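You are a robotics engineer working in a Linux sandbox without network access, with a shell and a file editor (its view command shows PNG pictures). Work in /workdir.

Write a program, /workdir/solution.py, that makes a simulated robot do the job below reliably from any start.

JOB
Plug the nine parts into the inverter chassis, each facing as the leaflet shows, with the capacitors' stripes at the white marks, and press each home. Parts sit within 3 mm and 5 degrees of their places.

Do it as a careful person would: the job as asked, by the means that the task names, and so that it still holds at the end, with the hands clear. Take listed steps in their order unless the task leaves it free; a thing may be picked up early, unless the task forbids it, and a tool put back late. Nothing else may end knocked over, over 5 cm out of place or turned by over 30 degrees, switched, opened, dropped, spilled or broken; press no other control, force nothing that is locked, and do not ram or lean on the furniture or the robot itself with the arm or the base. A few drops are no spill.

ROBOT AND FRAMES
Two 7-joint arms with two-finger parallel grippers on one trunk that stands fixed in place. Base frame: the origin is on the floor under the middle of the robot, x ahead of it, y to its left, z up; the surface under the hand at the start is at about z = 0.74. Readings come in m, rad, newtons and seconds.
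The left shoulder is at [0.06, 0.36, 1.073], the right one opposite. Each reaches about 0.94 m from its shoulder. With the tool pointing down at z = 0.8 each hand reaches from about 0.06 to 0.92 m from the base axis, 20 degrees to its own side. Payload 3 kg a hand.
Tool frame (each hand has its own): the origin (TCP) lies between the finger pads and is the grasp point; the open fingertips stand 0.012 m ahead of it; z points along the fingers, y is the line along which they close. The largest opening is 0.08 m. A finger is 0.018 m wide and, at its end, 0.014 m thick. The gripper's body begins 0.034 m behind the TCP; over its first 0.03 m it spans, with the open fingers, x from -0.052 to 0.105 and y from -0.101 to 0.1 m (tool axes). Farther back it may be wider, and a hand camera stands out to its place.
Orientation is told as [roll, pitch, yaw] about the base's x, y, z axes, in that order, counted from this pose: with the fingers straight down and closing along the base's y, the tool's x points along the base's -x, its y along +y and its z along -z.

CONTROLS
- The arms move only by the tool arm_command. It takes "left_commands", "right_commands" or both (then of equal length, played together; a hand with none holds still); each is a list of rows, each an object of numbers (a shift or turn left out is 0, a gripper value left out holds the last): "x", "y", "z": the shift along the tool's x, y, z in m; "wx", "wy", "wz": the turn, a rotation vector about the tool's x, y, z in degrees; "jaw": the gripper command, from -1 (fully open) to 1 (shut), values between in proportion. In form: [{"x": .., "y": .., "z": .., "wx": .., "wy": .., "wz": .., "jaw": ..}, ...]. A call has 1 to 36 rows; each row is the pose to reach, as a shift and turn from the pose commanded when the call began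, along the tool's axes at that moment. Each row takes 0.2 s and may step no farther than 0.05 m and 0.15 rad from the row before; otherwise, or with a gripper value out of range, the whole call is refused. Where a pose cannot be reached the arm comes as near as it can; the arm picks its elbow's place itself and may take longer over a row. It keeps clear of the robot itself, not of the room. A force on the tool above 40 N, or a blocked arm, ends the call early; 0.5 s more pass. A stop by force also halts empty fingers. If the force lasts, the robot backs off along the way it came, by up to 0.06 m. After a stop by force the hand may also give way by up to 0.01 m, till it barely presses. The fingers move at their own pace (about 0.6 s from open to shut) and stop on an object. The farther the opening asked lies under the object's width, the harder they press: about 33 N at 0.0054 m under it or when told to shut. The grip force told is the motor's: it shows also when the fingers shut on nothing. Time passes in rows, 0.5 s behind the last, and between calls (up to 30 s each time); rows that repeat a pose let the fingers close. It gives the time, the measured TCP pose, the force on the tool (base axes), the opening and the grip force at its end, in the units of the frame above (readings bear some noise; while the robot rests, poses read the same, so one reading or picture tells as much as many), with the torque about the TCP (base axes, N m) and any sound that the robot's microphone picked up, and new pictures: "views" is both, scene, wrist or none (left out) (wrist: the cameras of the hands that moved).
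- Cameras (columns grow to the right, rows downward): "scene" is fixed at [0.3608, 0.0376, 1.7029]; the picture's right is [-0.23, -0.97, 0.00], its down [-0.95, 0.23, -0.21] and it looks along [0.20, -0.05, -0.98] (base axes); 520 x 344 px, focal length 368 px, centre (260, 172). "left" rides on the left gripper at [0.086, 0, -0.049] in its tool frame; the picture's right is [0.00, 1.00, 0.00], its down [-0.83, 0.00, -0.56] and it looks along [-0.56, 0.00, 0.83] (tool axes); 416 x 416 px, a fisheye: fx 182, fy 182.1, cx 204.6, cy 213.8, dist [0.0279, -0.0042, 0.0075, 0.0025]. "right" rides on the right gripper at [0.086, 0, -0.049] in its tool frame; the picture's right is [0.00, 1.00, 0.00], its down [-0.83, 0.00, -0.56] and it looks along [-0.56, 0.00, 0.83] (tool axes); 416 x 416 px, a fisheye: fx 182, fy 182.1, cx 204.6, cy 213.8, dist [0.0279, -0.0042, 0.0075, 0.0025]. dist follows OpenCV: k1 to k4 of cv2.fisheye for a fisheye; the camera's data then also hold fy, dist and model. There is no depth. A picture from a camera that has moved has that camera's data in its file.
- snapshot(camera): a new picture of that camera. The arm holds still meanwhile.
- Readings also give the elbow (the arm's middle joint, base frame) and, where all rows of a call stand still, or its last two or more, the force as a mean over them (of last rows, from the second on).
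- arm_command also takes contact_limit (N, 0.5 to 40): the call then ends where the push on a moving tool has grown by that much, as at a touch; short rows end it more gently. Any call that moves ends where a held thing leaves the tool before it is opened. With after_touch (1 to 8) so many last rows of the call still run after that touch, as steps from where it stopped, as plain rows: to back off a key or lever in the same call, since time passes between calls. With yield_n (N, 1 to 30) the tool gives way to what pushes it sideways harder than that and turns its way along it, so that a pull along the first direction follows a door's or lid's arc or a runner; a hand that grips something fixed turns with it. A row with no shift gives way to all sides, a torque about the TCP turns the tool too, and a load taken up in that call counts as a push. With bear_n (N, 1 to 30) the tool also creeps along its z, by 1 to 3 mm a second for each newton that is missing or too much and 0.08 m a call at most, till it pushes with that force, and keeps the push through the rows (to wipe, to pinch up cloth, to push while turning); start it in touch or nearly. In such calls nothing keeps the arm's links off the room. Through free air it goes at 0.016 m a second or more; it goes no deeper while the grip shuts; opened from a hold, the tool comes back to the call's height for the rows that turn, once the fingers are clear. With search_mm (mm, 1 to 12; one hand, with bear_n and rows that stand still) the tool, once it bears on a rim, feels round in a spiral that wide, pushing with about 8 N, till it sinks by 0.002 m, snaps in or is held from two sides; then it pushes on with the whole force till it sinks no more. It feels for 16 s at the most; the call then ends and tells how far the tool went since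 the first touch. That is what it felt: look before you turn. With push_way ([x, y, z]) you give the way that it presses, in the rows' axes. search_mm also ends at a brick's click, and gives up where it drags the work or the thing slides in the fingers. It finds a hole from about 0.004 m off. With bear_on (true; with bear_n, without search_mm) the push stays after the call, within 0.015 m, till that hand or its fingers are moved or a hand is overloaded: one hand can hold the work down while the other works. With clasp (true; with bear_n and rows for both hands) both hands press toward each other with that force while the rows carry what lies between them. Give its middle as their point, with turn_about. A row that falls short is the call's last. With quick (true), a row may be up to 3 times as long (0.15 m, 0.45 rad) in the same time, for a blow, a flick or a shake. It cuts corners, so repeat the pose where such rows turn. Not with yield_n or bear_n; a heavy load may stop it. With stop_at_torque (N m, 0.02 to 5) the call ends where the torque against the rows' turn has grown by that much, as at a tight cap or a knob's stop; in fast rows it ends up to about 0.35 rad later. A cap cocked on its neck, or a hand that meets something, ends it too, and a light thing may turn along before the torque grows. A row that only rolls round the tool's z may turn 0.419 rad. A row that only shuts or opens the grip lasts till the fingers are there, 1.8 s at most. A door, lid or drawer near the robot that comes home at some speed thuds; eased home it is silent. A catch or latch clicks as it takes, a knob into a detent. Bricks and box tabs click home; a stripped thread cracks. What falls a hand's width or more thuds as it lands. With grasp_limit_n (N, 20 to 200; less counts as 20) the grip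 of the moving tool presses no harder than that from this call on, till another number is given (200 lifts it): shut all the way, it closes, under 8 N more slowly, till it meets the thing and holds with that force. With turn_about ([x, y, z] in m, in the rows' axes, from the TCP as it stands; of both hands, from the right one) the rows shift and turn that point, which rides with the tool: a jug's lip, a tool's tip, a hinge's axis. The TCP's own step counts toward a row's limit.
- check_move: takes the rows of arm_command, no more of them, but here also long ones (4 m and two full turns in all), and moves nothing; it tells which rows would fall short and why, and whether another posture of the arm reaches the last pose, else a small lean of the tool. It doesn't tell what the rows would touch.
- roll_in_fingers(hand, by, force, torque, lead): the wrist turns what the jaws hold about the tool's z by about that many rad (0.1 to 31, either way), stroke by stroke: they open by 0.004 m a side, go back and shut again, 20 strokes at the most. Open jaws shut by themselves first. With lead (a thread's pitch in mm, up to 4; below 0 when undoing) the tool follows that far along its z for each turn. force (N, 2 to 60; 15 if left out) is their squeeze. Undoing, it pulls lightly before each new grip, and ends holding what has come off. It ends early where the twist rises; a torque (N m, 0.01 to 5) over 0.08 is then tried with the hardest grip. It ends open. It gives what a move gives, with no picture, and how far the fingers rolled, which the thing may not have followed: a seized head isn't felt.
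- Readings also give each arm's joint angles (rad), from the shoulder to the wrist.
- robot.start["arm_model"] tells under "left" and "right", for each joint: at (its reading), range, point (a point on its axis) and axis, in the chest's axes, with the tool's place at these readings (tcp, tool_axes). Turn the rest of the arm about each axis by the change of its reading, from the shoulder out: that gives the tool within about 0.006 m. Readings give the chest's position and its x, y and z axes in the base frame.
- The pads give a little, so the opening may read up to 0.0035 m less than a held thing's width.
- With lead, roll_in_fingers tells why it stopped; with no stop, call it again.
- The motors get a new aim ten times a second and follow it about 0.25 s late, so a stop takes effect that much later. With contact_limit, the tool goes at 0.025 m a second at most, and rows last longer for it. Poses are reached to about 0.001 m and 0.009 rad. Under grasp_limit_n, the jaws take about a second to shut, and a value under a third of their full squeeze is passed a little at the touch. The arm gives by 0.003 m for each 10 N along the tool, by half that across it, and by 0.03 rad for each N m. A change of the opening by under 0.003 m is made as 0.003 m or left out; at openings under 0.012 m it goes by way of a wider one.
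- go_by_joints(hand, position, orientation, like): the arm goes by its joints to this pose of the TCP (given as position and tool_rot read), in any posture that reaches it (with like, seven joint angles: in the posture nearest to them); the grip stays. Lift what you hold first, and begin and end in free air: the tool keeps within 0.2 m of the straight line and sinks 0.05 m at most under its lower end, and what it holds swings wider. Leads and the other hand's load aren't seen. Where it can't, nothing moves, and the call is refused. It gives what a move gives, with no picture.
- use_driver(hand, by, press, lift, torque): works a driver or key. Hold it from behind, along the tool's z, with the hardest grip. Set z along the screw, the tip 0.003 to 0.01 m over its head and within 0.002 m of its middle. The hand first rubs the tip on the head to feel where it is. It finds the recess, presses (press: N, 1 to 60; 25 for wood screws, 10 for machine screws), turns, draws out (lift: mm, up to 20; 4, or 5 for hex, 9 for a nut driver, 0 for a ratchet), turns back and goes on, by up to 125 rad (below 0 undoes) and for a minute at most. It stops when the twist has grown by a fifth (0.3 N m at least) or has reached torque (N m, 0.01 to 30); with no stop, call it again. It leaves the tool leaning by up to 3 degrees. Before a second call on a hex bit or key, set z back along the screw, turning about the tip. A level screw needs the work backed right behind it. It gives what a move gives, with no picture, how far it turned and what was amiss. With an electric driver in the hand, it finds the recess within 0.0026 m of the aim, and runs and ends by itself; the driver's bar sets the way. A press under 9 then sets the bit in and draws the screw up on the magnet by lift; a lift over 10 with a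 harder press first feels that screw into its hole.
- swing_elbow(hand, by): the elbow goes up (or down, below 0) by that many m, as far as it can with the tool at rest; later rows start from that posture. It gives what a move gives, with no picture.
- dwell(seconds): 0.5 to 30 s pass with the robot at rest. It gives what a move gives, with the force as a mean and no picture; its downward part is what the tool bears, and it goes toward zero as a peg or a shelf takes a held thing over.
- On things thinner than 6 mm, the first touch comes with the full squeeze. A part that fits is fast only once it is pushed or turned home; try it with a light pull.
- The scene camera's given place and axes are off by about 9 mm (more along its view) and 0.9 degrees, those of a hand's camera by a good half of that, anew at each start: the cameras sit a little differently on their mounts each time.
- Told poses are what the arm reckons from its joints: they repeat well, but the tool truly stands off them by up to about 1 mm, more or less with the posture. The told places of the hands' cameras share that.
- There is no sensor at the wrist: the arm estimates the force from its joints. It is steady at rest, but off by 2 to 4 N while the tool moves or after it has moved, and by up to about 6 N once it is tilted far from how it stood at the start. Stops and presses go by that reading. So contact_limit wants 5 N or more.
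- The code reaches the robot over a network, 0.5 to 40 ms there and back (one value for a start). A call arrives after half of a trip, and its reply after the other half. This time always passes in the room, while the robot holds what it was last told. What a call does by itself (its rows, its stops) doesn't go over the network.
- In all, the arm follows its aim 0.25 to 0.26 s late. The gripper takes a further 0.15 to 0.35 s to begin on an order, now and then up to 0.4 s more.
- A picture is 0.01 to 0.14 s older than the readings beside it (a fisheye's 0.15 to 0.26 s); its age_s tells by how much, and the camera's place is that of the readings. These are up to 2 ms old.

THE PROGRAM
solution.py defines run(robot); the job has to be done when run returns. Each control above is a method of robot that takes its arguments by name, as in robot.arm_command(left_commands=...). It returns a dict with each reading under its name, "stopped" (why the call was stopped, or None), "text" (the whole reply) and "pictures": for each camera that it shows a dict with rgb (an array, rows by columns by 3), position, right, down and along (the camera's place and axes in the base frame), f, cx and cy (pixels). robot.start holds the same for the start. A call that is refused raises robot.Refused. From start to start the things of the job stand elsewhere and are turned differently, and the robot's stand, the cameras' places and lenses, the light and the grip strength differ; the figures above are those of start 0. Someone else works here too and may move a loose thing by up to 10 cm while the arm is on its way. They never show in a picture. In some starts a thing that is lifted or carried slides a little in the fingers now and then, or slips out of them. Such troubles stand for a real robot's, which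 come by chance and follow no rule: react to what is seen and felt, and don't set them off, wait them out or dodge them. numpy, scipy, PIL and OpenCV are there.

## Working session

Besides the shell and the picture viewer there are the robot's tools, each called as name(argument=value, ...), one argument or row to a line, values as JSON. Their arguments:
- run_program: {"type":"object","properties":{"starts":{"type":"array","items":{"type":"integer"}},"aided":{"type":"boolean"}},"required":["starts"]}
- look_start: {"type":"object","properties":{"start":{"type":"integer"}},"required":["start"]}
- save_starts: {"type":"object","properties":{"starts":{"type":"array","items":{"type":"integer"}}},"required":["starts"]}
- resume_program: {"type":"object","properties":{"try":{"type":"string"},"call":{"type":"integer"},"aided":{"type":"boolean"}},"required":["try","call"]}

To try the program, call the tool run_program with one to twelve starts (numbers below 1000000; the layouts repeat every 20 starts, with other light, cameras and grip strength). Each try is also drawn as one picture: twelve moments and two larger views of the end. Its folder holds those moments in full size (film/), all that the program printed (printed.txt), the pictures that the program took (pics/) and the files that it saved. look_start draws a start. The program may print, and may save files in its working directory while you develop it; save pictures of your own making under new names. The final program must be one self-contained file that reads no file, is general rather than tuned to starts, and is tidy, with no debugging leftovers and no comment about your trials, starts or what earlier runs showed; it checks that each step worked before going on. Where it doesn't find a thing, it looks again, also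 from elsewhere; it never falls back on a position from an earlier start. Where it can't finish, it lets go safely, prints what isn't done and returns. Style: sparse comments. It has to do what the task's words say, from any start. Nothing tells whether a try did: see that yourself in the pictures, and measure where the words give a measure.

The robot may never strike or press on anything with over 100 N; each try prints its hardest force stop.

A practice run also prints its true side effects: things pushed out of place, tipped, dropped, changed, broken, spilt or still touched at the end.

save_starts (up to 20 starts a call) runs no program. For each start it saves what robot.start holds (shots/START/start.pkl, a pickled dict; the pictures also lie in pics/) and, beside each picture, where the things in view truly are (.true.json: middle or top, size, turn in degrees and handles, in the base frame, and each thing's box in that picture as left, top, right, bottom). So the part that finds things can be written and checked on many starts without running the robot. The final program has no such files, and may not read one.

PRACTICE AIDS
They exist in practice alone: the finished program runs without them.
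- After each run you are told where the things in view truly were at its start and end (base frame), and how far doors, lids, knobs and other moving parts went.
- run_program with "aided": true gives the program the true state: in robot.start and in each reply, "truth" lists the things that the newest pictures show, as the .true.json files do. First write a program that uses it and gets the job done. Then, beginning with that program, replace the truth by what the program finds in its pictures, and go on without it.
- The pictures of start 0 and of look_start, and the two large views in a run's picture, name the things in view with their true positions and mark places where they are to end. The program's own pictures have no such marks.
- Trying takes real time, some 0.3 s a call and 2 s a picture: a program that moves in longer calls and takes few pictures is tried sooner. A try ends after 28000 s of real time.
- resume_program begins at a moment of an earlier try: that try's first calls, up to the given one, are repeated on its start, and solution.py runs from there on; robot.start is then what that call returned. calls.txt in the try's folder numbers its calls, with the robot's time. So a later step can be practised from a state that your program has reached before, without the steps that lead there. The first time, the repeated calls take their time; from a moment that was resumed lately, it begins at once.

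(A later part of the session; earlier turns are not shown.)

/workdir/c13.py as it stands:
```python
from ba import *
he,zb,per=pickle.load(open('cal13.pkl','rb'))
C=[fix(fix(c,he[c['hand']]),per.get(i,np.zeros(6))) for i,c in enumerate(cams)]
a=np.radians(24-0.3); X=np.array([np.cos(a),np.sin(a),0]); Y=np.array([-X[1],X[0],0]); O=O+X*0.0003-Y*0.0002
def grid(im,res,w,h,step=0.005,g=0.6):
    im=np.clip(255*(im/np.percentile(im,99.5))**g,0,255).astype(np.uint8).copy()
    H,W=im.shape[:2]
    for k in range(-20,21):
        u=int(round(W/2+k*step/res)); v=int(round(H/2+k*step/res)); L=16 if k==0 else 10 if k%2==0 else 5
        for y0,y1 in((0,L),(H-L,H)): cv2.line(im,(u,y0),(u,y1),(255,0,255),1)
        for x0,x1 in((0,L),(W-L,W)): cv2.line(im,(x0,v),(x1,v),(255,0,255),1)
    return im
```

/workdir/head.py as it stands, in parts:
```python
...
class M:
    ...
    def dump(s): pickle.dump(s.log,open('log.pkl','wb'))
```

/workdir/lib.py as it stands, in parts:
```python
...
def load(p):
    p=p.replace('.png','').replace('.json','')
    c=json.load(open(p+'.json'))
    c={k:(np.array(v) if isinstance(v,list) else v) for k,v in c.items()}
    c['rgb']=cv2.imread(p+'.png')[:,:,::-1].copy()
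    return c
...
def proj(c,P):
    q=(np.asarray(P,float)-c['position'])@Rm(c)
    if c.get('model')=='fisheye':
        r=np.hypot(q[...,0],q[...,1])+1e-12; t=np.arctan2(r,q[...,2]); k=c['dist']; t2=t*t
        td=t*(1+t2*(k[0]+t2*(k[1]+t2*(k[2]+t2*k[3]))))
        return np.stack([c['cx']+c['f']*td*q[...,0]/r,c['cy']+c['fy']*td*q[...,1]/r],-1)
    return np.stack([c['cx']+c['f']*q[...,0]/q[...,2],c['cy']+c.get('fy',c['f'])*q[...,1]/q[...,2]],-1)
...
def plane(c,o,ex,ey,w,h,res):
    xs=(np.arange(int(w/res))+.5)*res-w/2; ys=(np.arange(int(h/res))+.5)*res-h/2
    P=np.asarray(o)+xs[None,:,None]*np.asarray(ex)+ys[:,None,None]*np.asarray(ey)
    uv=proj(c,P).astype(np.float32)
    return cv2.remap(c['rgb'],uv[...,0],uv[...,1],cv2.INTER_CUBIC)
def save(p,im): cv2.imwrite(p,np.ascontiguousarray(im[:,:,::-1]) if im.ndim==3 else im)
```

View /workdir/v/a.png

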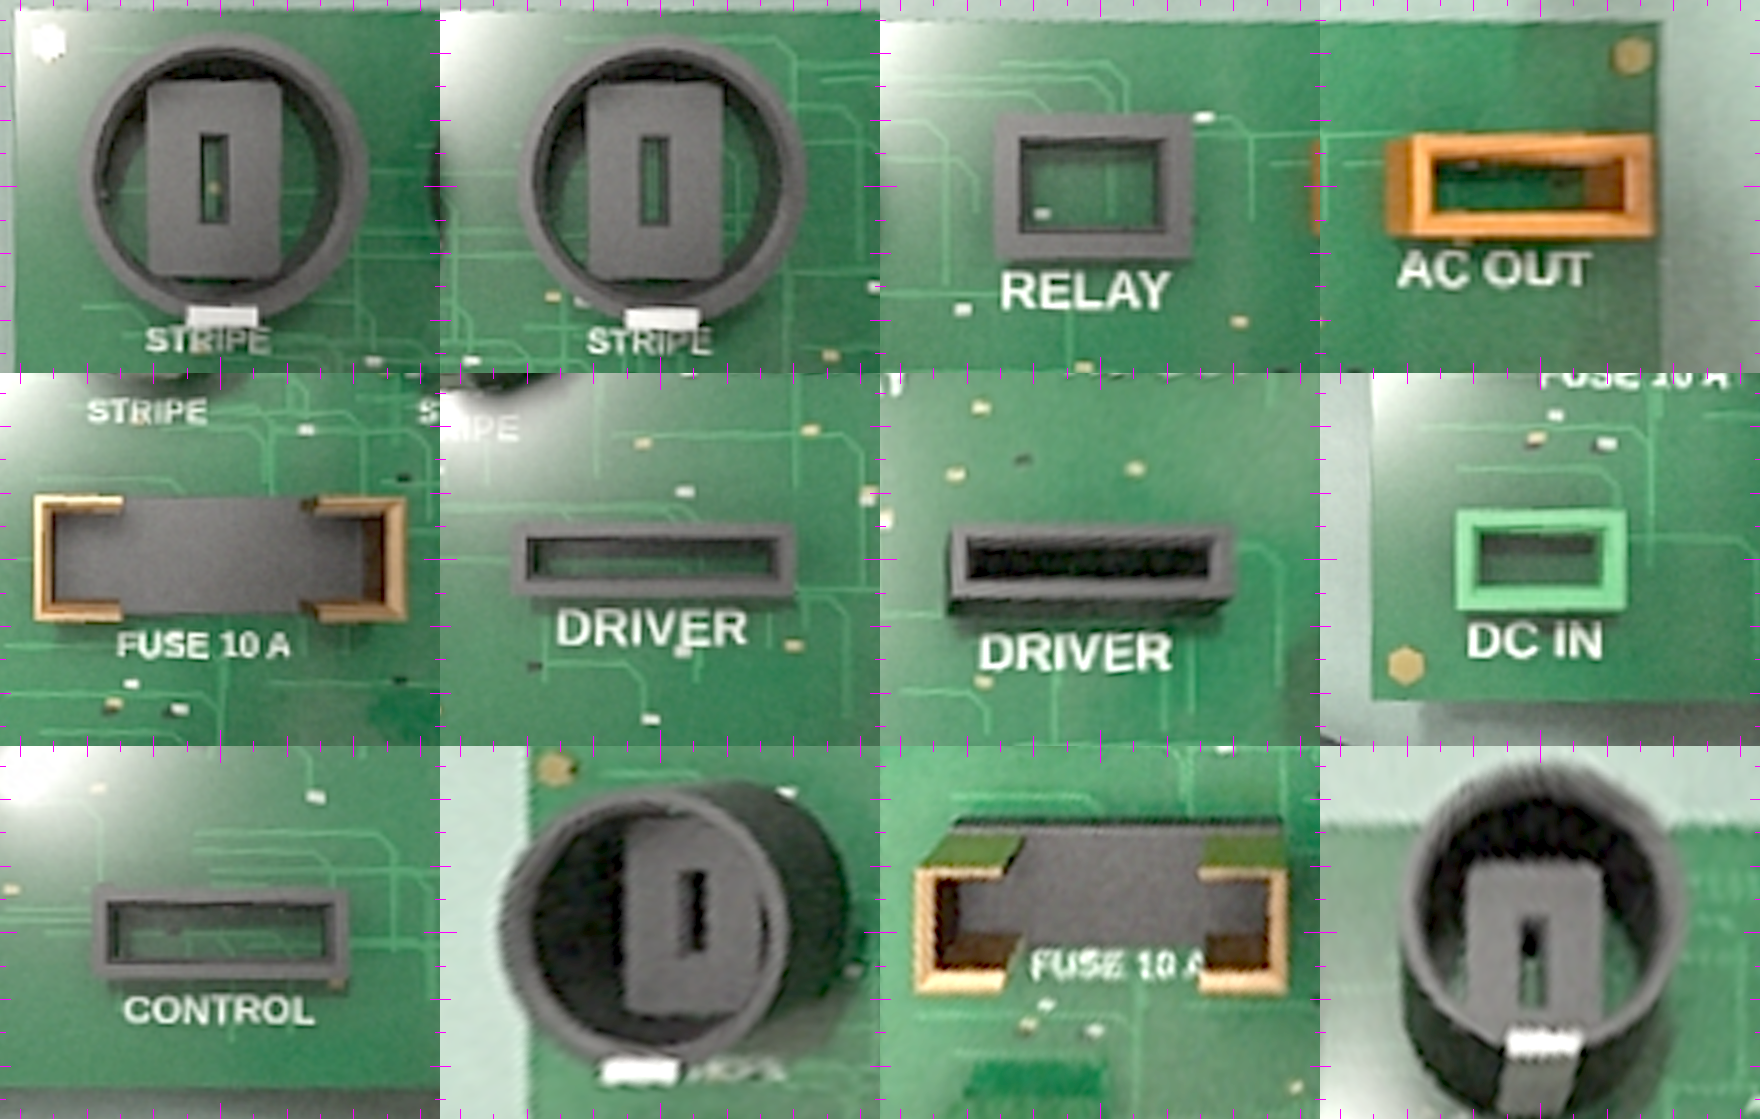

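```bash
cd /workdir; python3 - <<'E'
from c13 import *
def look(c,P,w=0.07,res=0.0002):
    d=np.array(P)-c['position']; d/=np.linalg.norm(d); ex=np.cross(d,[0,0,1.]); ex/=np.linalg.norm(ex); ey=np.cross(d,ex)
    return grid(plane(c,P,ex,ey,w,w,res),res,0,0)
card=[.589,-.24,.772]; card2=[.589,-.16,.772]; rel=[.65,-.16,.768]; org=[.65,-.24,.762]; mod=[.54,-.14,.758]; fuse=[.544,.25,.76]; cap=[.64,.242,.775]; gr=[.593,.407,.755]
S=[(22,card),(24,card),(19,card),(26,card),(29,card2),(25,rel),(28,rel),(29,rel),(24,org),(26,org),(23,mod),(27,mod),(20,mod),(28,mod),(22,mod),(31,fuse),(33,fuse),(31,cap),(34,cap),(32,gr)]
ims=[look(C[i],P) for i,P in S]
save('v/a.png',np.vstack([np.hstack(ims[r*5:r*5+5]) for r in range(4)]))
E
```

```text
(no output)
```

View /workdir/v/a.png

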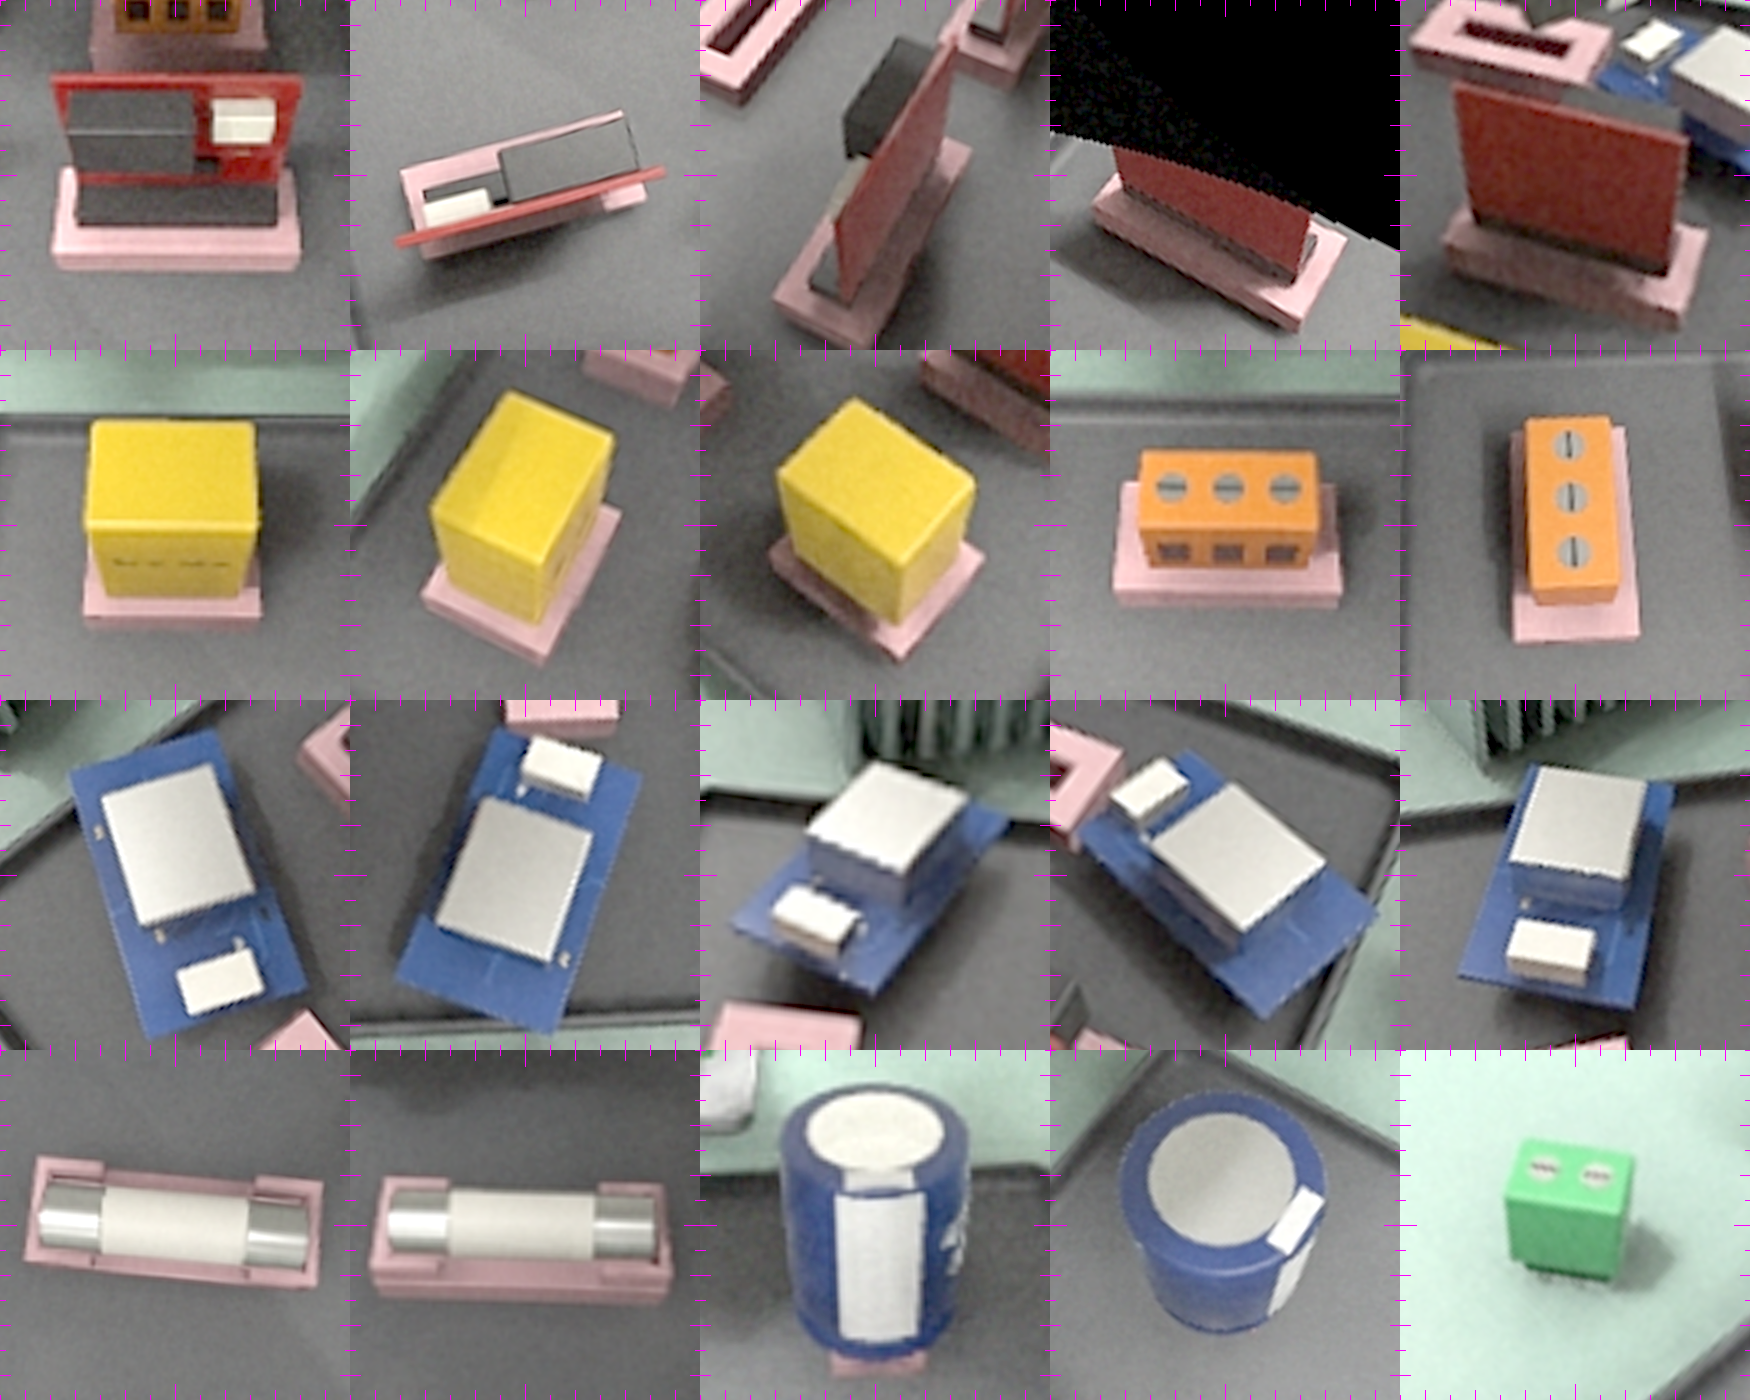

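```bash
cd /workdir
mkdir -p src; cat > src/a_geom.py <<'E'
"""Plugs the nine parts into the inverter chassis, in the leaflet's order."""
import cv2
import numpy as np
from scipy.spatial.transform import Rotation

MM = 0.001
UP = np.array([0.0, 0.0, 1.0])


# ---------------------------------------------------------------- geometry

def turn(vector):
    return Rotation.from_rotvec(vector).as_matrix()


def turn_vector(matrix):
    return Rotation.from_matrix(matrix).as_rotvec()


def about(axis, degrees):
    return turn(np.radians(degrees) * np.eye(3)["xyz".index(axis)])


def unit(v):
    return v / (np.linalg.norm(v, axis=-1, keepdims=True) + 1e-12)


class Pose:
    def __init__(self, p=(0, 0, 0), R=None):
        self.p = np.array(p, float)
        self.R = np.eye(3) if R is None else np.array(R, float)

    def __matmul__(self, other):
        return Pose(self(other.p), self.R @ other.R)

    def __call__(self, points):
        return np.asarray(points) @ self.R.T + self.p

    def local(self, points):
        return (np.asarray(points) - self.p) @ self.R

    def inverse(self):
        return Pose(-self.p @ self.R, self.R.T)

    def shifted(self, by):
        return Pose(self.p + by, self.R)

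    def nudged(self, twist):
        return self @ Pose(twist[:3], turn(twist[3:]))

    def twist_to(self, other):
        return np.r_[self.local(other.p), turn_vector(self.R.T @ other.R)]

    @property
    def yaw(self):
        return np.degrees(np.arctan2(self.R[1, 0], self.R[0, 0]))

    @property
    def tilt(self):
        return np.degrees(np.arccos(np.clip(self.R[2, 2], -1, 1)))


def flat(x, y, z, yaw=0.0):
    return Pose((x, y, z), about("z", yaw))


class Prism:
    """A convex outline (mm, anticlockwise) drawn out along an axis."""

    def __init__(self, outline, low, high, colour, axis="z"):
        outline = np.array(outline, float)
        n = len(outline)
        order = {"z": [0, 1, 2], "x": [2, 0, 1], "y": [1, 2, 0]}[axis]
        side = unit(np.roll(outline, -1, 0) - outline)
        corners = np.r_[np.c_[outline, np.full(n, low)], np.c_[outline, np.full(n, high)]]
        normals = np.r_[np.c_[side[:, 1], -side[:, 0], np.zeros(n)], [-UP, UP]]
        self.corners, self.normals, self.colour = corners[:, order] * MM, normals[:, order], colour
        self.offsets = (self.corners @ self.normals.T).max(0)
        self.centre = self.corners.mean(0)
        self.radius = np.linalg.norm(self.corners - self.centre, axis=1).max()
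        i = np.arange(n)
        j = (i + 1) % n
        self.edges = np.r_[np.c_[i, j, i, np.full(n, n)], np.c_[i + n, j + n, i, np.full(n, n + 1)],
                           np.c_[j, j + n, i, j]]

    def distance(self, points):
        return (points @ self.normals.T - self.offsets).max(-1)

    def skin(self, step):
        """Points on the faces, with the normal and the area that each stands for."""
        points, normals, areas = [], [], []
        for normal, offset in zip(self.normals, self.offsets):
            face = self.corners[abs(self.corners @ normal - offset) < 1e-7]
            u = unit(face[1] - face[0])
            axes = np.array([u, np.cross(normal, u)])
            low, span = (face @ axes.T).min(0), np.ptp(face @ axes.T, axis=0)
            count = np.maximum(1, np.round(span / step)).astype(int)
            cells = (np.indices(count).reshape(2, -1).T + 0.5) / count * span + low
            cells = cells @ axes + normal * offset
            cells = cells[self.distance(cells) < 1e-7]
            points.append(cells)
            normals.append(np.tile(normal, (len(cells), 1)))
            areas.append(np.full(len(cells), np.prod(span / count)))
        return np.concatenate(points), np.concatenate(normals), np.concatenate(areas)


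def box(x0, x1, y0, y1, z0, z1, colour):
    return [Prism([(x0, y0), (x1, y0), (x1, y1), (x0, y1)], z0, z1, colour)]


def block(x, y, length, width, z0, z1, colour):
    return box(x - length / 2, x + length / 2, y - width / 2, y + width / 2, z0, z1, colour)


def circle(x, y, radius, sides):
    a = (np.arange(sides) + 0.5) * 2 * np.pi / sides
    return np.c_[x + radius * np.cos(a), y + radius * np.sin(a)]


def disc(x, y, radius, low, high, colour, axis="z", sides=24):
    return [Prism(circle(x, y, radius, sides), low, high, colour, axis)]


def walls(outer, inner, z0, z1, colour):
    return [Prism([inner[i - 1], outer[i - 1], outer[i], inner[i]], z0, z1, colour) for i in range(len(outer))]


def frame(x, y, outer, inner, z0, z1, colour):
    signs = np.array([(-1, -1), (1, -1), (1, 1), (-1, 1)]) / 2
    return walls((x, y) + signs * outer, (x, y) + signs * inner, z0, z1, colour)


class Shape:
    def __init__(self, prisms):
        self.prisms = prisms
        self.corners = np.concatenate([p.corners for p in prisms])
        self.centres = np.array([p.centre for p in prisms])
        self.radii = np.array([p.radius for p in prisms])
        self.centre = (self.corners.min(0) + self.corners.max(0)) / 2
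        self.radius = np.linalg.norm(self.corners - self.centre, axis=1).max()
        self.ends = np.concatenate([p.corners[p.edges[:, :2]] for p in prisms])
        self.sides = np.concatenate([p.normals[p.edges[:, 2:]] for p in prisms])
        self.skins = {}

    def distance(self, points):
        return np.min([p.distance(points) for p in self.prisms], axis=0)

    def skin(self, step):
        """Outer surface as points, normals, areas and colours."""
        if step not in self.skins:
            parts = [p.skin(step) + (p.colour,) for p in self.prisms]
            points, normals, areas = (np.concatenate([s[k] for s in parts]) for k in range(3))
            colours = np.concatenate([np.full(len(s[0]), s[3]) for s in parts])
            bare = self.distance(points + normals * 2e-5) > 0
            self.skins[step] = points[bare], normals[bare], areas[bare], colours[bare]
        return self.skins[step]


def cast(bodies, origin, rays):
    """First hits of rays on (shape, pose) bodies: depth, body, colour and normal."""
    count = len(rays)
    depth, which = np.full(count, 9.0), np.full(count, -1)
    colour, normal = np.zeros(count, int), np.zeros((count, 3))
    for k, (shape, pose) in enumerate(bodies):
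        o, d = pose.local(origin), rays @ pose.R
        to = shape.centres - o
        along = to @ d.T
        reach = ((to ** 2).sum(1) - shape.radii ** 2)[:, None]
        near = (reach < 0) | ((along > 0) & (along ** 2 > reach))
        for i in np.flatnonzero(near.any(1)):
            prism, some = shape.prisms[i], np.flatnonzero(near[i])
            slope = d[some] @ prism.normals.T + 1e-15
            t = (prism.offsets - prism.normals @ o) / slope
            entries = np.where(slope < 0, t, -9.0)
            enter = entries.max(1)
            hit = (enter > 0) & (enter < np.where(slope > 0, t, 9.0).min(1)) & (enter < depth[some])
            some = some[hit]
            depth[some], which[some], colour[some] = enter[hit], k, prism.colour
            normal[some] = prism.normals[entries[hit].argmax(1)] @ pose.R.T
    return depth, which, colour, normal
E
python3 - <<'E'
from c13 import *
def col(i,P):
    u,v=proj(C[i],np.array(P)); return np.median(C[i]['rgb'][int(v)-1:int(v)+3,int(u)-1:int(u)+3].reshape(-1,3),0).astype(int)
B=lambda x,y,z:O+X*x+Y*y+[0,0,zb+z]
for n,P,I in [('table',[.45,-.05,.74],[0,11,13,18,23]),('board',B(.035,-.03,0),[0,6,9,14,16]),('black',B(-.072,-.006,.003),[0,7,8,15]),('tray',[.62,-.2,.745],[0,18,22,24,25,26]),('relay',[.65,-.16,.788],[0,18,25,26,28]),('blue',[.547,-.1185,.757],[18,23,27,20]),('shield',[.541,-.137,.77],[18,23,27,20]),('redback',[.593,-.16,.775],[29]),('pink',[.5385,-.2,.753],[18,22,23]),('org',[.645,-.245,.775],[18,24,26]),('green',[.593,.407,.768],[30,32]),('capblue',[.64,.258,.797],[30,31,33]),('captop',[.64,.242,.797],[30,31,33]),('fuse',[.544,.25,.767],[30,31,32]),('tableL',[.46,.3,.74],[30,32]),('trayL',[.59,.28,.745],[30,31,33])]:
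    print(n,[col(i,P).tolist() for i in I])
E
```

```text
table [[171, 199, 178], [159, 188, 168], [160, 188, 168], [180, 201, 184], [0, 0, 0]]
board [[29, 101, 54], [24, 71, 39], [30, 90, 50], [30, 54, 34], [46, 76, 51]]
black [[99, 97, 94], [69, 69, 66], [84, 81, 79], [83, 82, 78]]
tray [[64, 63, 62], [40, 39, 36], [60, 59, 59], [83, 83, 81], [79, 80, 78], [94, 92, 91]]
relay [[197, 157, 29], [130, 99, 15], [213, 169, 24], [241, 198, 71], [203, 160, 22]]
blue [[46, 62, 101], [35, 56, 106], [45, 68, 119], [232, 227, 212]]
shield [[217, 213, 200], [204, 199, 188], [172, 168, 156], [246, 242, 227]]
redback [[48, 11, 8]]
pink [[138, 98, 94], [224, 166, 165], [201, 146, 148]]
org [[119, 61, 23], [176, 91, 31], [219, 118, 43]]
green [[88, 161, 100], [78, 172, 99]]
capblue [[35, 44, 76], [38, 42, 56], [48, 53, 61]]
captop [[125, 124, 115], [145, 144, 132], [157, 155, 144]]
fuse [[227, 223, 206], [222, 217, 199], [228, 224, 206]]
tableL [[141, 162, 149], [122, 144, 130]]
trayL [[61, 62, 63], [66, 67, 67], [38, 37, 36]]
```

```bash
cd /workdir; cat > src/c_vision.py <<'E'


# ---------------------------------------------------------------- pictures

LENS = Pose((0.086, 0.0, -0.049), [[0.0, -0.828, -0.5607], [1.0, 0.0, 0.0], [0.0, -0.5607, 0.828]])


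class View:
    """One picture, with the camera's told pose and a correction of it."""

    def __init__(self, picture, mount=None, gains=(1, 1, 1)):
        u, _, vt = np.linalg.svd(np.c_[picture["right"], picture["down"], picture["along"]])
        self.told = Pose(picture["position"], u @ vt)
        self.mount = np.zeros(6) if mount is None else mount
        self.own = np.zeros(6)
        self.focal = np.array([picture["f"], picture.get("fy", picture["f"])])
        self.middle = np.array([picture["cx"], picture["cy"]], float)
        self.bend = picture["dist"] if picture.get("model") == "fisheye" else None
        self.rgb = np.asarray(picture["rgb"], np.float32) * np.float32(gains)
        self.near = []

    @property
    def pose(self):
        return self.told.nudged(self.mount + self.own)

    @property
    def tool(self):
        return self.told.nudged(self.own) @ LENS.inverse()

    def stretch(self, angle):
        return 1 + angle ** 2 * np.polyval(self.bend[::-1], angle ** 2)

    def image_of(self, q):
        if self.bend is None:
            return self.middle + self.focal * q[..., :2] / np.maximum(q[..., 2:], 1e-3)
        r = np.hypot(q[..., 0], q[..., 1]) + 1e-12
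        angle = np.minimum(np.arctan2(r, q[..., 2]), 1.5)
        return self.middle + self.focal * q[..., :2] * (angle * self.stretch(angle) / r)[..., None]

    def project(self, points):
        return self.image_of(self.pose.local(points))

    def rays(self, pixels):
        m = (pixels - self.middle) / self.focal
        if self.bend is None:
            return unit(np.c_[m, np.ones(len(m))]) @ self.pose.R.T
        r = angle = np.linalg.norm(m, axis=-1) + 1e-12
        for _ in range(6):
            angle = r / self.stretch(np.minimum(angle, 1.3))
        return np.c_[m * (np.sin(angle) / r)[:, None], np.cos(angle)] @ self.pose.R.T

    def covers(self, pixels, margin=4):
        size = np.array(self.rgb.shape[1::-1])
        if self.bend is None:
            return ((pixels > margin) & (pixels < size - 1 - margin)).all(-1)
        return np.linalg.norm(pixels - size / 2, axis=-1) < size[0] / 2 - margin - 3

    def read(self, pixels, image=None, how=cv2.INTER_LINEAR):
        image = self.rgb if image is None else image
        listed = pixels.reshape(-1, 2).astype(np.float32)
        rows = np.resize(listed, (len(listed) // 1024 + 1, 1024, 2))
        values = cv2.remap(image, rows, None, how, borderMode=cv2.BORDER_REPLICATE)
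        return values.reshape((-1,) + image.shape[2:])[:len(listed)].reshape(pixels.shape[:-1] + image.shape[2:])


# ---------------------------------------------------------------- fitting models to edges

def shaded(colour, normal):
    return PALETTE[colour] * (0.6 + 0.4 * np.clip(normal[:, 2:], -0.4, 1))


class Edges:
    """Points on the edges of a body that a view should show, and where it does show them."""

    def __init__(self, view, shape, pose, others, spacing):
        camera = view.pose
        facing = np.einsum("esk,ek->es", shape.sides, pose.local(camera.p) - shape.ends[:, 0]) > 0
        sharp = (shape.sides[:, 0] * shape.sides[:, 1]).sum(1) < 0.75
        used = np.flatnonzero((facing[:, 0] != facing[:, 1]) | (facing.all(1) & sharp))
        ends = view.project(pose(shape.ends[used]))
        count = (np.linalg.norm(ends[:, 1] - ends[:, 0], axis=1) / spacing + 0.5).astype(int)
        edge = np.repeat(used, count)
        share = (np.arange(len(edge)) - np.repeat(np.cumsum(count) - count, count) + 0.5) / np.repeat(count, count)
        run = shape.ends[edge, 1] - shape.ends[edge, 0]
        points = shape.ends[edge, 0] + run * share[:, None]
        world = pose(points)
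        pixels = view.project(world)
        along = unit(view.project(pose(points + run * 1e-3)) - pixels)
        across = along[:, ::-1] * (1, -1)
        distance = np.linalg.norm(world - camera.p, axis=1)

        bodies = [(shape, pose)] + list(others) + view.near
        steps = np.array([-0.15, 0.15, -1.6, 1.6])[:, None, None]
        hits = cast(bodies, camera.p, view.rays((pixels + steps * across).reshape(-1, 2)))
        depth, which, colour = (h.reshape(4, -1) for h in hits[:3])
        tone = shaded(hits[2], hits[3]).reshape(4, -1, 3)
        keep = view.covers(pixels) & (depth[:2] > distance - 0.8 * MM).all(0) & (which[:2] == 0).any(0)
        keep &= (colour != HAND).all(0) & (which >= 0).all(0)
        contrast = tone[1] - tone[0]
        keep &= np.linalg.norm(contrast, axis=1) > 18
        crowded = (abs(tone[2:] - tone[:2]).max((0, 2)) > 25)
        self.trust = np.where(colour[0] == colour[1], 0.4, 1.0)[keep] * np.where(crowded, 0.25, 1.0)[keep]
        self.view, self.points, self.contrast = view, points[keep], contrast[keep]
        self.edge, self.share = edge[keep], share[keep]
        self.along, self.across = along[keep], across[keep]
        self.lighter = np.sign(self.contrast.sum(1))

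    def search(self, pose, reach):
        view = self.view
        pixels = view.project(pose(self.points))
        steps = np.arange(-reach - 1, reach + 1.01, 0.5)
        line = pixels[:, None] + steps[:, None] * self.across[:, None]
        profile = sum(view.read(line + k * self.along[:, None], how=cv2.INTER_CUBIC) for k in (-1, 0, 1)) / 3
        change = profile[:, 2:] - profile[:, :-2]
        slope = np.einsum("ntc,nc->nt", change, unit(self.contrast))
        before, here, after = slope[:, :-2], slope[:, 1:-1], slope[:, 2:]
        likeness = here / (np.linalg.norm(change[:, 1:-1], axis=2) + 2)
        merit = np.sqrt(np.maximum(here, 0)) * likeness ** 2 * np.exp(-0.5 * (steps[2:-2] / reach) ** 2)
        merit *= (here >= before) & (here > after)
        best = np.arange(len(merit)), merit.argmax(1)
        bulge = np.minimum(before[best] - 2 * here[best] + after[best], -1e-6)
        offset = steps[2:-2][best[1]] + np.clip(0.25 * (before[best] - after[best]) / bulge, -0.3, 0.3)
        self.found = pixels + offset[:, None] * self.across
        usual = 3 + 0.08 * np.linalg.norm(self.contrast, axis=1)
        self.strength = np.clip(here[best] / usual, 0, 1) ** 2 * (merit[best] > 0)

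    def misses(self, pose):
        return ((self.view.project(pose(self.points)) - self.found) * self.across).sum(1)

    def slopes(self, pose):
        """Change of the misses with a twist of the body and with one of the camera."""
        camera = self.view.pose
        q = camera.local(pose(self.points))
        base = self.view.image_of(q)
        g = np.stack([((self.view.image_of(q + e * 1e-6) - base) * self.across).sum(1) for e in np.eye(3)], 1) * 1e6
        h = g @ camera.R.T @ pose.R
        return np.c_[h, np.cross(self.points, h)], -np.c_[g, np.cross(q, g)]

    def weights(self, misses, scale):
        return self.trust * self.strength / (1 + (misses / scale) ** 2) ** 2
E
cat > dims.py <<'E'
exec(open('src/a_geom.py').read())
names='HAND TABLE TRAY PINK BOARD BLACK WHITE METAL COPPER GREEN ORANGE YELLOW BLUE RED DARKGREEN'.split()
for i,n in enumerate(names): globals()[n]=i
PALETTE=np.array([(150,150,145),(150,178,160),(62,62,62),(210,155,155),(30,90,50),(55,55,53),(225,222,208),(170,168,158),(190,130,70),(75,165,95),(195,102,36),(205,163,24),(40,60,110),(120,22,18),(35,90,50)],float)
exec(open('src/c_vision.py').read())
class Dims(dict):
    def __call__(s,n,v): return s.setdefault(n,v)
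def board(P):
    s=block(0,0,P('L',230),P('W',150),-1.6,0,BOARD)+block(0,0,226,146,-40,-1.6,METAL)
    for n,x,y,o,i,h,c in [('rel',34,48,(30,22),(21,13),7,BLACK),('ac',88,48,(36,15.5),(29,9),8,ORANGE),('d1',8,-2,(42.5,11),(36.5,5),8,BLACK),('d2',74,-2,(42.5,11),(36.5,5),8,BLACK),('dc',-88,-52,(25.5,15.5),(18.5,8.5),8,GREEN),('ct',-8,-50,(38.5,13.5),(32.5,8),8,BLACK)]:
        s+=frame(P(n+'x',x),P(n+'y',y),(P(n+'L',o[0]),P(n+'W',o[1])),(P(n+'l',i[0]),P(n+'w',i[1])),0,P(n+'h',h),c)
    for n,x in(('c1',-82),('c2',-24)):
        x=P(n+'x',x); y=P(n+'y',45)
        s+=walls(circle(x,y,P('cR',20.8),24),circle(x,y,P('cr',18.3),24),0,P('ch',15),BLACK)
        s+=frame(x,y,(P('cbL',20),P('cbW',30)),(P('cbl',4),P('cbw',14)),0,P('cbh',7),BLACK)
        s+=box(x-P('mw',5),x+P('mw',5),y-P('m0',21.3),y-P('m1',18.3),2,P('mh',15.2),WHITE)
    x,y=P('fx',-72),P('fy',-6); L,W,l,w,c,h=P('fL',55.5)/2,P('fW',18.5)/2,P('fl',51.5)/2,P('fw',14.7)/2,P('fc',15),P('fh',15)
    s+=block(x,y,2*L,2*W,0,P('fb',3),BLACK)
    for k in(-1,1):
        s+=block(x+k*(L+l)/2,y,L-l,2*W,P('fb',3),h,COPPER)
        for j in(-1,1): s+=block(x+k*(l+c)/2,y+j*(W+w)/2,l-c,W-w,P('fb',3),h,COPPER)
    for k in range(4): s+=block(P('tx',58)+k*P('tp',14),P('ty',-50),P('tL',10),P('tW',15),0,P('th',4.5),BLACK)
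    return s
def card(P):
    return (box(-P('L',22),P('L',22),P('p0',3),P('p1',4.6),P('pz',11),P('H',47),RED)+block(0,0,36,4.4,0,8,BLACK)
      +box(-P('hL',20),P('hL',20),P('h0',-3.5),P('h1',4.5),8,P('hz',13),BLACK)+box(P('s0',-19),P('s1',3),P('sy',-6.4),P('p0',3),P('sz0',28),P('sz1',44),BLACK)
      +box(P('w0',7),P('w1',18),P('wy',-1.5),P('p0',3),P('wz0',35),P('wz1',43),WHITE)+box(P('c0',-5),P('c1',9),P('cy',1),P('p0',3),P('cz0',18),P('cz1',24),BLACK))
def relay(P): return block(0,0,P('L',29),P('W',22),P('z0',7),P('H',41),YELLOW)+block(0,0,20,12,0,P('z0',7),BLACK)
def terminal(P,n,col):
    L=P('L',11*n); W=P('W',16); H=P('H',28)
    s=block(0,0,L,W,P('z0',8),H,col)+block(0,0,P('pL',11*n-4),P('pW',8),0,P('z0',8),DARKGREEN if n==2 else col)
    for k in range(n):
        x=(k-(n-1)/2)*P('pitch',11)
        s+=disc(x,P('sy',0),P('sr',3),H,H+0.1,METAL,sides=10)+box(x-P('hw',3),x+P('hw',3),-W/2-0.1,-W/2,P('h0',12),P('h1',19),BLACK)
    return s
def module(P):
    return (block(0,0,P('L',56),P('W',32),P('z1',13.6)-1.6,P('z1',13.6),BLUE)+block(0,0,32,7,0,8,BLACK)+block(0,0,38,11,8,12,BLACK)
      +box(P('s0',-17),P('s1',9),-P('sw',10.5),P('sw',10.5),P('z1',13.6),P('H',25),METAL)+box(P('w0',18),P('w1',26),-P('ww',7),P('ww',7),P('z1',13.6),P('wz',18.5),WHITE))
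def fuse(P):
    s=disc(0,0,P('r',6.8),-P('c',13.5),P('c',13.5),WHITE,'x',16)
    return s+disc(0,0,P('R',7.1),P('c',13.5),P('L',25.5),METAL,'x',16)+disc(0,0,P('R',7.1),-P('L',25.5),-P('c',13.5),METAL,'x',16)
def cap(P):
    H=P('H',50)
    return (disc(0,0,P('R',17.5),P('z0',6),H,BLUE)+disc(0,0,P('r',12.5),H,H+.1,METAL)+block(0,0,3,13,0,P('z0',6),METAL)
      +box(-P('sw',7.5),P('sw',7.5),-P('sy',17.7),-15,P('s0',8),P('s1',48),WHITE)+box(-P('tw',6),P('tw',6),-P('t0',16.5),-P('t1',12.5),H,H+.2,WHITE))
def mtray(P):
    f=P('f',5); L,W=P('L',180),P('W',200)
    s=block(0,0,L-1,W-1,0,f,TRAY)+frame(0,0,(L,W),(L-2*P('rim',4),W-2*P('rim',4)),0,P('rh',9),TRAY)
    for n,x,y,o,i in[('r',-40,60,(36,28),(21,13)),('o',40,60,(44,24),(29,9)),('d',-40,0,(50,20),(37,5)),('d',40,0,(50,20),(37,5)),('m',0,-60,(46,22),(33,8))]:
        s+=frame(x,y,(P(n+'L',o[0]),P(n+'W',o[1])),(P(n+'l',i[0]),P(n+'w',i[1])),f,P(n+'h',14),PINK)
    return s
def ctray(P):
    f=P('f',5); L,W=P('L',180),P('W',200)
    s=block(0,0,L-1,W-1,0,f,TRAY)+frame(0,0,(L,W),(L-2*P('rim',4),W-2*P('rim',4)),0,P('rh',9),TRAY)
    for n,x,y,o,i in[('c',-38,50,(19,28),(4,14)),('c',38,50,(19,28),(4,14))]:
        s+=frame(x,y,(P(n+'L',o[0]),P(n+'W',o[1])),(P(n+'l',i[0]),P(n+'w',i[1])),f,P(n+'h',12),PINK)
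    s+=frame(P('gx',-40),P('gy',-46),(P('gL',33),P('gW',23)),(P('gl',19),P('gw',9)),f,P('gh',14),PINK)
    x,y=30,-46; L,W,l,w,c,h=P('fL',58)/2,P('fW',21)/2,P('fl',52)/2,P('fw',15)/2,P('fc',14),P('fh',18)
    s+=block(x,y,2*L,2*W,f,P('fb',13),PINK)
    for k in(-1,1):
        s+=block(x+k*(L+l)/2,y,L-l,2*W,P('fb',13),h,PINK)
        for j in(-1,1): s+=block(x+k*(l+c)/2,y+j*(W+w)/2,l-c,W-w,P('fb',13),h,PINK)
    return s
TAB=(Shape(block(0,0,4000,4000,-10,0,TABLE)),flat(0.5,0,0.74))
FING=Shape(block(0,50,26,24,-40,14,HAND)+block(0,-50,26,24,-40,14,HAND)+block(0,70,26,40,-40,-8,HAND)+block(0,-70,26,40,-40,-8,HAND)+block(0,0,56,210,-100,-32,HAND))
def mkview(c):
    v=View(c); v.near=[(FING,v.tool)]; return v
def fitdims(fn,P,pose,views,others,free=(1,1,0,0,0,1),fixed=(),reach=(4,3,2,1.5,1.5),own=True):
    fn(P); keys=[k for k in P if k not in fixed]; p0=np.array([P[k] for k in keys]); pose0=pose
    for R in reach:
        sh=Shape(fn(P)); dE=[]
        for k in keys:
            Q=Dims(P); Q[k]+=0.01; dE.append((Shape(fn(Q)).ends-sh.ends)/0.01)
        dE=np.array(dE); n=len(keys); N=n+7+6*len(views); A=np.zeros((N,N)); b=np.zeros(N); ms=[]
        for j,v in enumerate(views):
            e=Edges(v,sh,pose,others,2.5)
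            if len(e.points)<3: continue
            e.search(pose,R); m=e.misses(pose); Jb,Jc=e.slopes(pose)
            dP=dE[:,e.edge,0]*(1-e.share[:,None])+dE[:,e.edge,1]*e.share[:,None]
            J=np.zeros((len(m),N)); J[:,:n]=np.einsum('knd,nd->nk',dP,Jb[:,:3]); J[:,n:n+6]=Jb; J[:,n+6]=e.lighter; J[:,n+7+6*j:n+13+6*j]=Jc
            w=e.weights(m,R*.5)/0.5**2; A+=J.T@(J*w[:,None]); b-=J.T@(w*m); ms.append(m[e.strength>.5])
        sig=np.r_[np.full(n,2.),np.where(free,[.003]*3+[.05]*3,1e-6),1,np.tile([.0004]*3+[.001]*3,len(views))*(1 if own else 1e-3)]
        off=np.r_[np.array([P[k] for k in keys])-p0,pose0.twist_to(pose),0,np.concatenate([v.own for v in views])]
        A+=np.diag(1/sig**2); b-=off/sig**2; x=np.linalg.solve(A,b); sd=np.sqrt(np.diag(np.linalg.inv(A)))
        for k,d in zip(keys,x): P[k]+=d
        pose=pose.nudged(x[n:n+6])
        for j,v in enumerate(views): v.own=v.own+x[n+7+6*j:n+13+6*j]
    print(fn.__name__,np.round(pose.p,4),round(pose.yaw,2),'bias %.2f med %.2f'%(x[n+6],np.median(abs(np.concatenate(ms)))),' '.join('%s=%.1f%s'%(k,P[k],'?' if s>.4 else '') for k,s in zip(keys,sd)))
    return pose
def overlay(v,sh,pose,others,size=350,pad=1.15):
    e=Edges(v,sh,pose,others,1.5); px=v.project(pose(e.points)); al=v.project(pose(sh.corners)); c=(al.min(0)+al.max(0))/2; h=np.ptp(al,axis=0).max()/2*pad; s=size/2/h
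    M=np.array([[s,0,size/2-s*c[0]],[0,s,size/2-s*c[1]]]); im=cv2.warpAffine(v.rgb,M,(size,size),flags=cv2.INTER_CUBIC)
    im=np.clip(255*(np.maximum(im,0)/np.percentile(im,99.5))**.6,0,255).astype(np.uint8)
    for p in px@M[:,:2].T+M[:,2]: cv2.circle(im,(int(round(p[0])),int(round(p[1]))),1 if size>500 else 0,(0,255,255),-1)
    return im
E
cat > fit1.py <<'E'
import c13,time
from lib import save
from dims import *
V=[mkview(c) for c in c13.C]
B=Dims(); t=time.time()
bp=fitdims(board,B,flat(.5993,.0249,c13.zb,23.7),V[1:18]+V[43:47],[TAB],free=(1,1,1,0,0,1),fixed=('L','W'),reach=(3,2,2,1.5)); print(time.time()-t)
import pickle; pickle.dump((dict(B),bp.p,bp.R),open('boardfit.pkl','wb'))
sh=Shape(board(B))
save('v/a.png',np.hstack([overlay(V[i],sh,bp,[TAB],880,1.0) for i in(8,13)]))
E
python3 fit1.py
```

```text
board [0.5994 0.0251 0.7807] 23.66 bias -0.01 med 0.22 relx=34.0 rely=48.1 relL=29.8 relW=21.7 rell=20.6 relw=12.6 relh=7.9 acx=88.1 acy=48.1 acL=35.4 acW=14.9 acl=29.4 acw=8.5 ach=8.8 d1x=8.0 d1y=-2.0 d1L=42.7 d1W=11.0 d1l=36.6 d1w=5.1 d1h=7.9 d2x=74.2 d2y=-2.1 d2L=42.8 d2W=11.0 d2l=36.1 d2w=4.2 d2h=7.9 dcx=-88.0 dcy=-52.1 dcL=25.2 dcW=14.7 dcl=19.3 dcw=8.6 dch=8.7 ctx=-8.0 cty=-50.2 ctL=38.7 ctW=13.7 ctl=32.5 ctw=7.0 cth=7.7 c1x=-82.1 c1y=46.0 cR=21.3 cr=18.1 ch=14.9 cbL=21.1 cbW=31.0 cbl=3.2 cbw=14.1 cbh=6.1 mw=5.1 m0=21.7 m1=18.8 mh=15.3 c2x=-24.0 c2y=46.0 fx=-72.3 fy=-5.9 fL=55.9 fW=19.6 fl=51.6 fw=15.3 fc=14.9 fh=15.1 fb=4.6 tx=56.2 tp=14.0 ty=-50.3 tL=9.9 tW=15.0 th=4.0
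5.209100723266602
```

View /workdir/v/a.png

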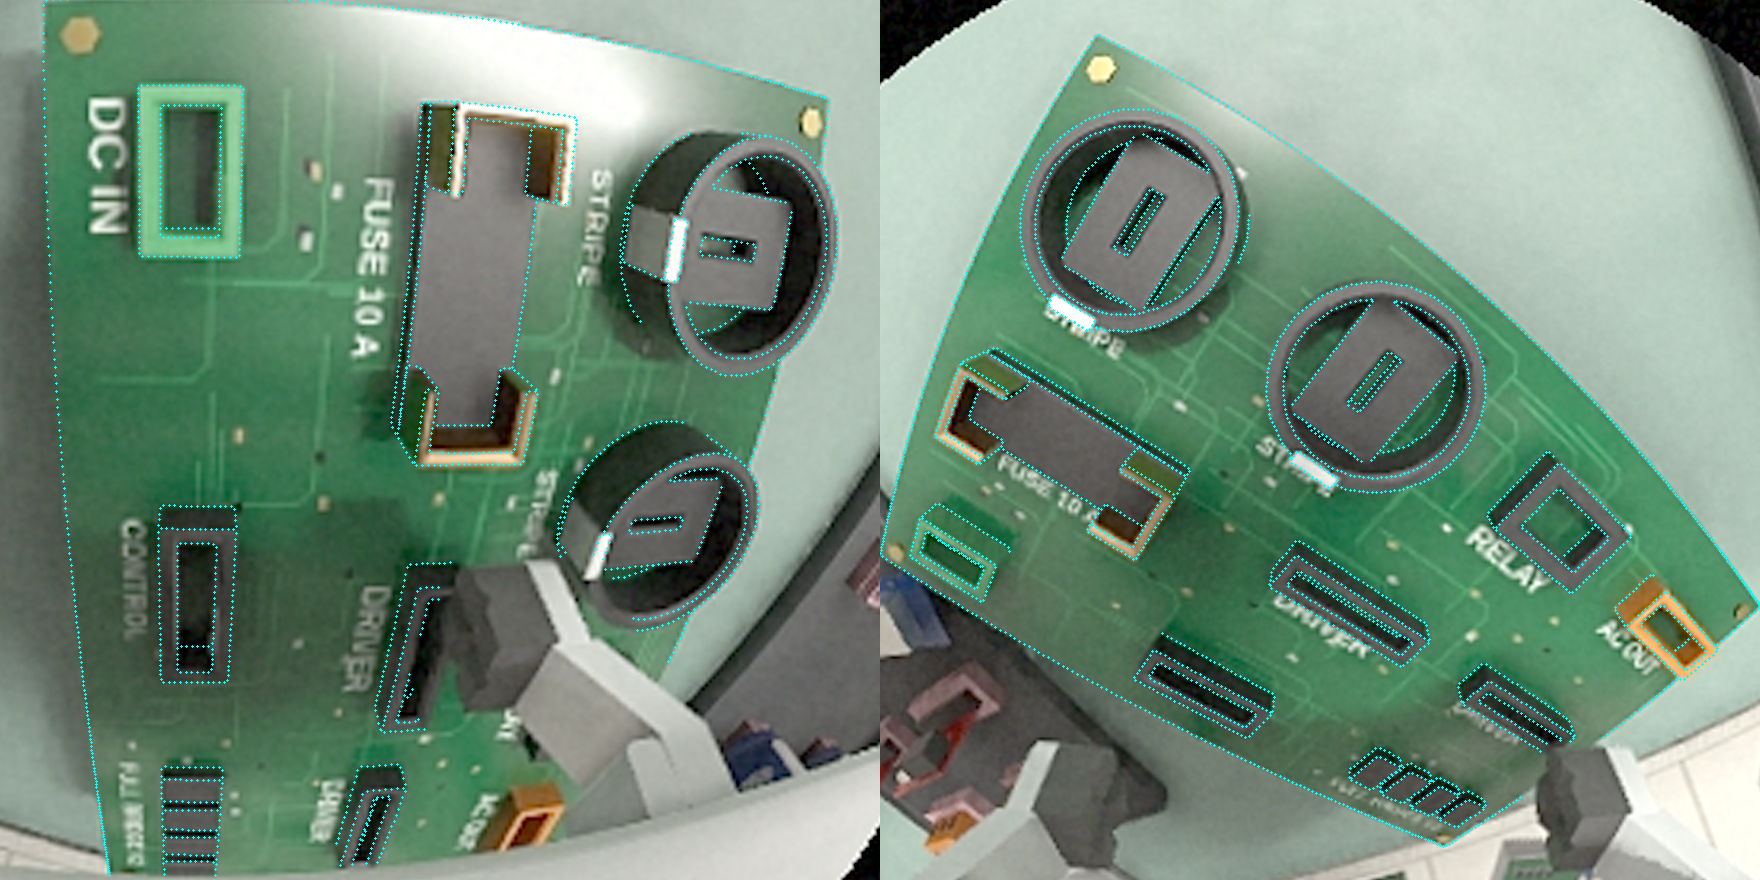

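```bash
cd /workdir; cat > fit2.py <<'E'
import c13,time,pickle
from lib import save
from dims import *
V=[mkview(c) for c in c13.C]
B,p,R=pickle.load(open('boardfit.pkl','rb')); BO=(Shape(board(Dims(B))),Pose(p,R))
fs={'mtray':mtray,'card':card,'relay':relay,'org':lambda P:terminal(P,3),'module':module,'ctray':ctray,'fuse':fuse,'cap':cap,'green':lambda P:terminal(P,2)}
D={k:Dims() for k in fs}
W={'mtray':flat(.59,-.2,.74,-90),'card':flat(.59,-.24,.747,-90),'card2':flat(.59,-.16,.747,-90),'relay':flat(.65,-.16,.747,-90),'org':flat(.65,-.24,.747,-90),'module':flat(.54,-.14,.745,-112),
 'ctray':flat(.59,.28,.74,-90),'fuse':flat(.544,.25,.76,-90),'cap':flat(.64,.242,.747,-90),'cap2':flat(.64,.318,.747,-90),'green':flat(.593,.407,.74,128)}
sh=lambda k:Shape(fs[k.rstrip('2')](D[k.rstrip('2')]))
oth=lambda k:[TAB,BO]+[(sh(j),W[j]) for j in W if j!=k]
R=V[18:30]; Lv=V[30:34]
W['mtray']=fitdims(mtray,D['mtray'],W['mtray'],R,oth('mtray'),reach=(6,5,4,3,2,2,1.5))
W['ctray']=fitdims(ctray,D['ctray'],W['ctray'],Lv,oth('ctray'),reach=(6,5,4,3,2,2,1.5))
for k in('card','card2','relay','org','module','fuse','cap','cap2','green'):
    b=k.rstrip('2'); print(k,end=' ')
    W[k]=fitdims(fs[b],D[b],W[k],R if W[k].p[1]<0 else Lv,oth(k),free=(1,1,0,0,0,1) if b!='card' else (1,0,0,0,0,1),reach=(5,4,3,2,2,1.5),own=False)
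S=[(22,'card'),(24,'card'),(19,'card'),(27,'card2'),(29,'card2'),(25,'relay'),(24,'org'),(23,'module'),(20,'module'),(31,'fuse'),(31,'cap'),(32,'green'),(22,'mtray'),(25,'mtray'),(31,'ctray')]
ims=[overlay(V[i],sh(k),W[k],oth(k)) for i,k in S]
save('v/a.png',np.vstack([np.hstack(ims[r*5:r*5+5]) for r in range(3)]))
E
python3 fit2.py
```

```text
Traceback (most recent call last):
  File "/workdir/fit2.py", line 13, in <module>
    W['mtray']=fitdims(mtray,D['mtray'],W['mtray'],R,oth('mtray'),reach=(6,5,4,3,2,2,1.5))
                                                     ~~~^^^^^^^^^
  File "/workdir/fit2.py", line 11, in <lambda>
    oth=lambda k:[TAB,BO]+[(sh(j),W[j]) for j in W if j!=k]
                            ~~^^^
  File "/workdir/fit2.py", line 10, in <lambda>
    sh=lambda k:Shape(fs[k.rstrip('2')](D[k.rstrip('2')]))
                      ~~~~~~~~~~~~~~~~~^^^^^^^^^^^^^^^^^^
  File "/workdir/fit2.py", line 6, in <lambda>
    fs={'mtray':mtray,'card':card,'relay':relay,'org':lambda P:terminal(P,3),'module':module,'ctray':ctray,'fuse':fuse,'cap':cap,'green':lambda P:terminal(P,2)}
                                                               ~~~~~~~~^^^^^
TypeError: terminal() missing 1 required positional argument: 'col'
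```

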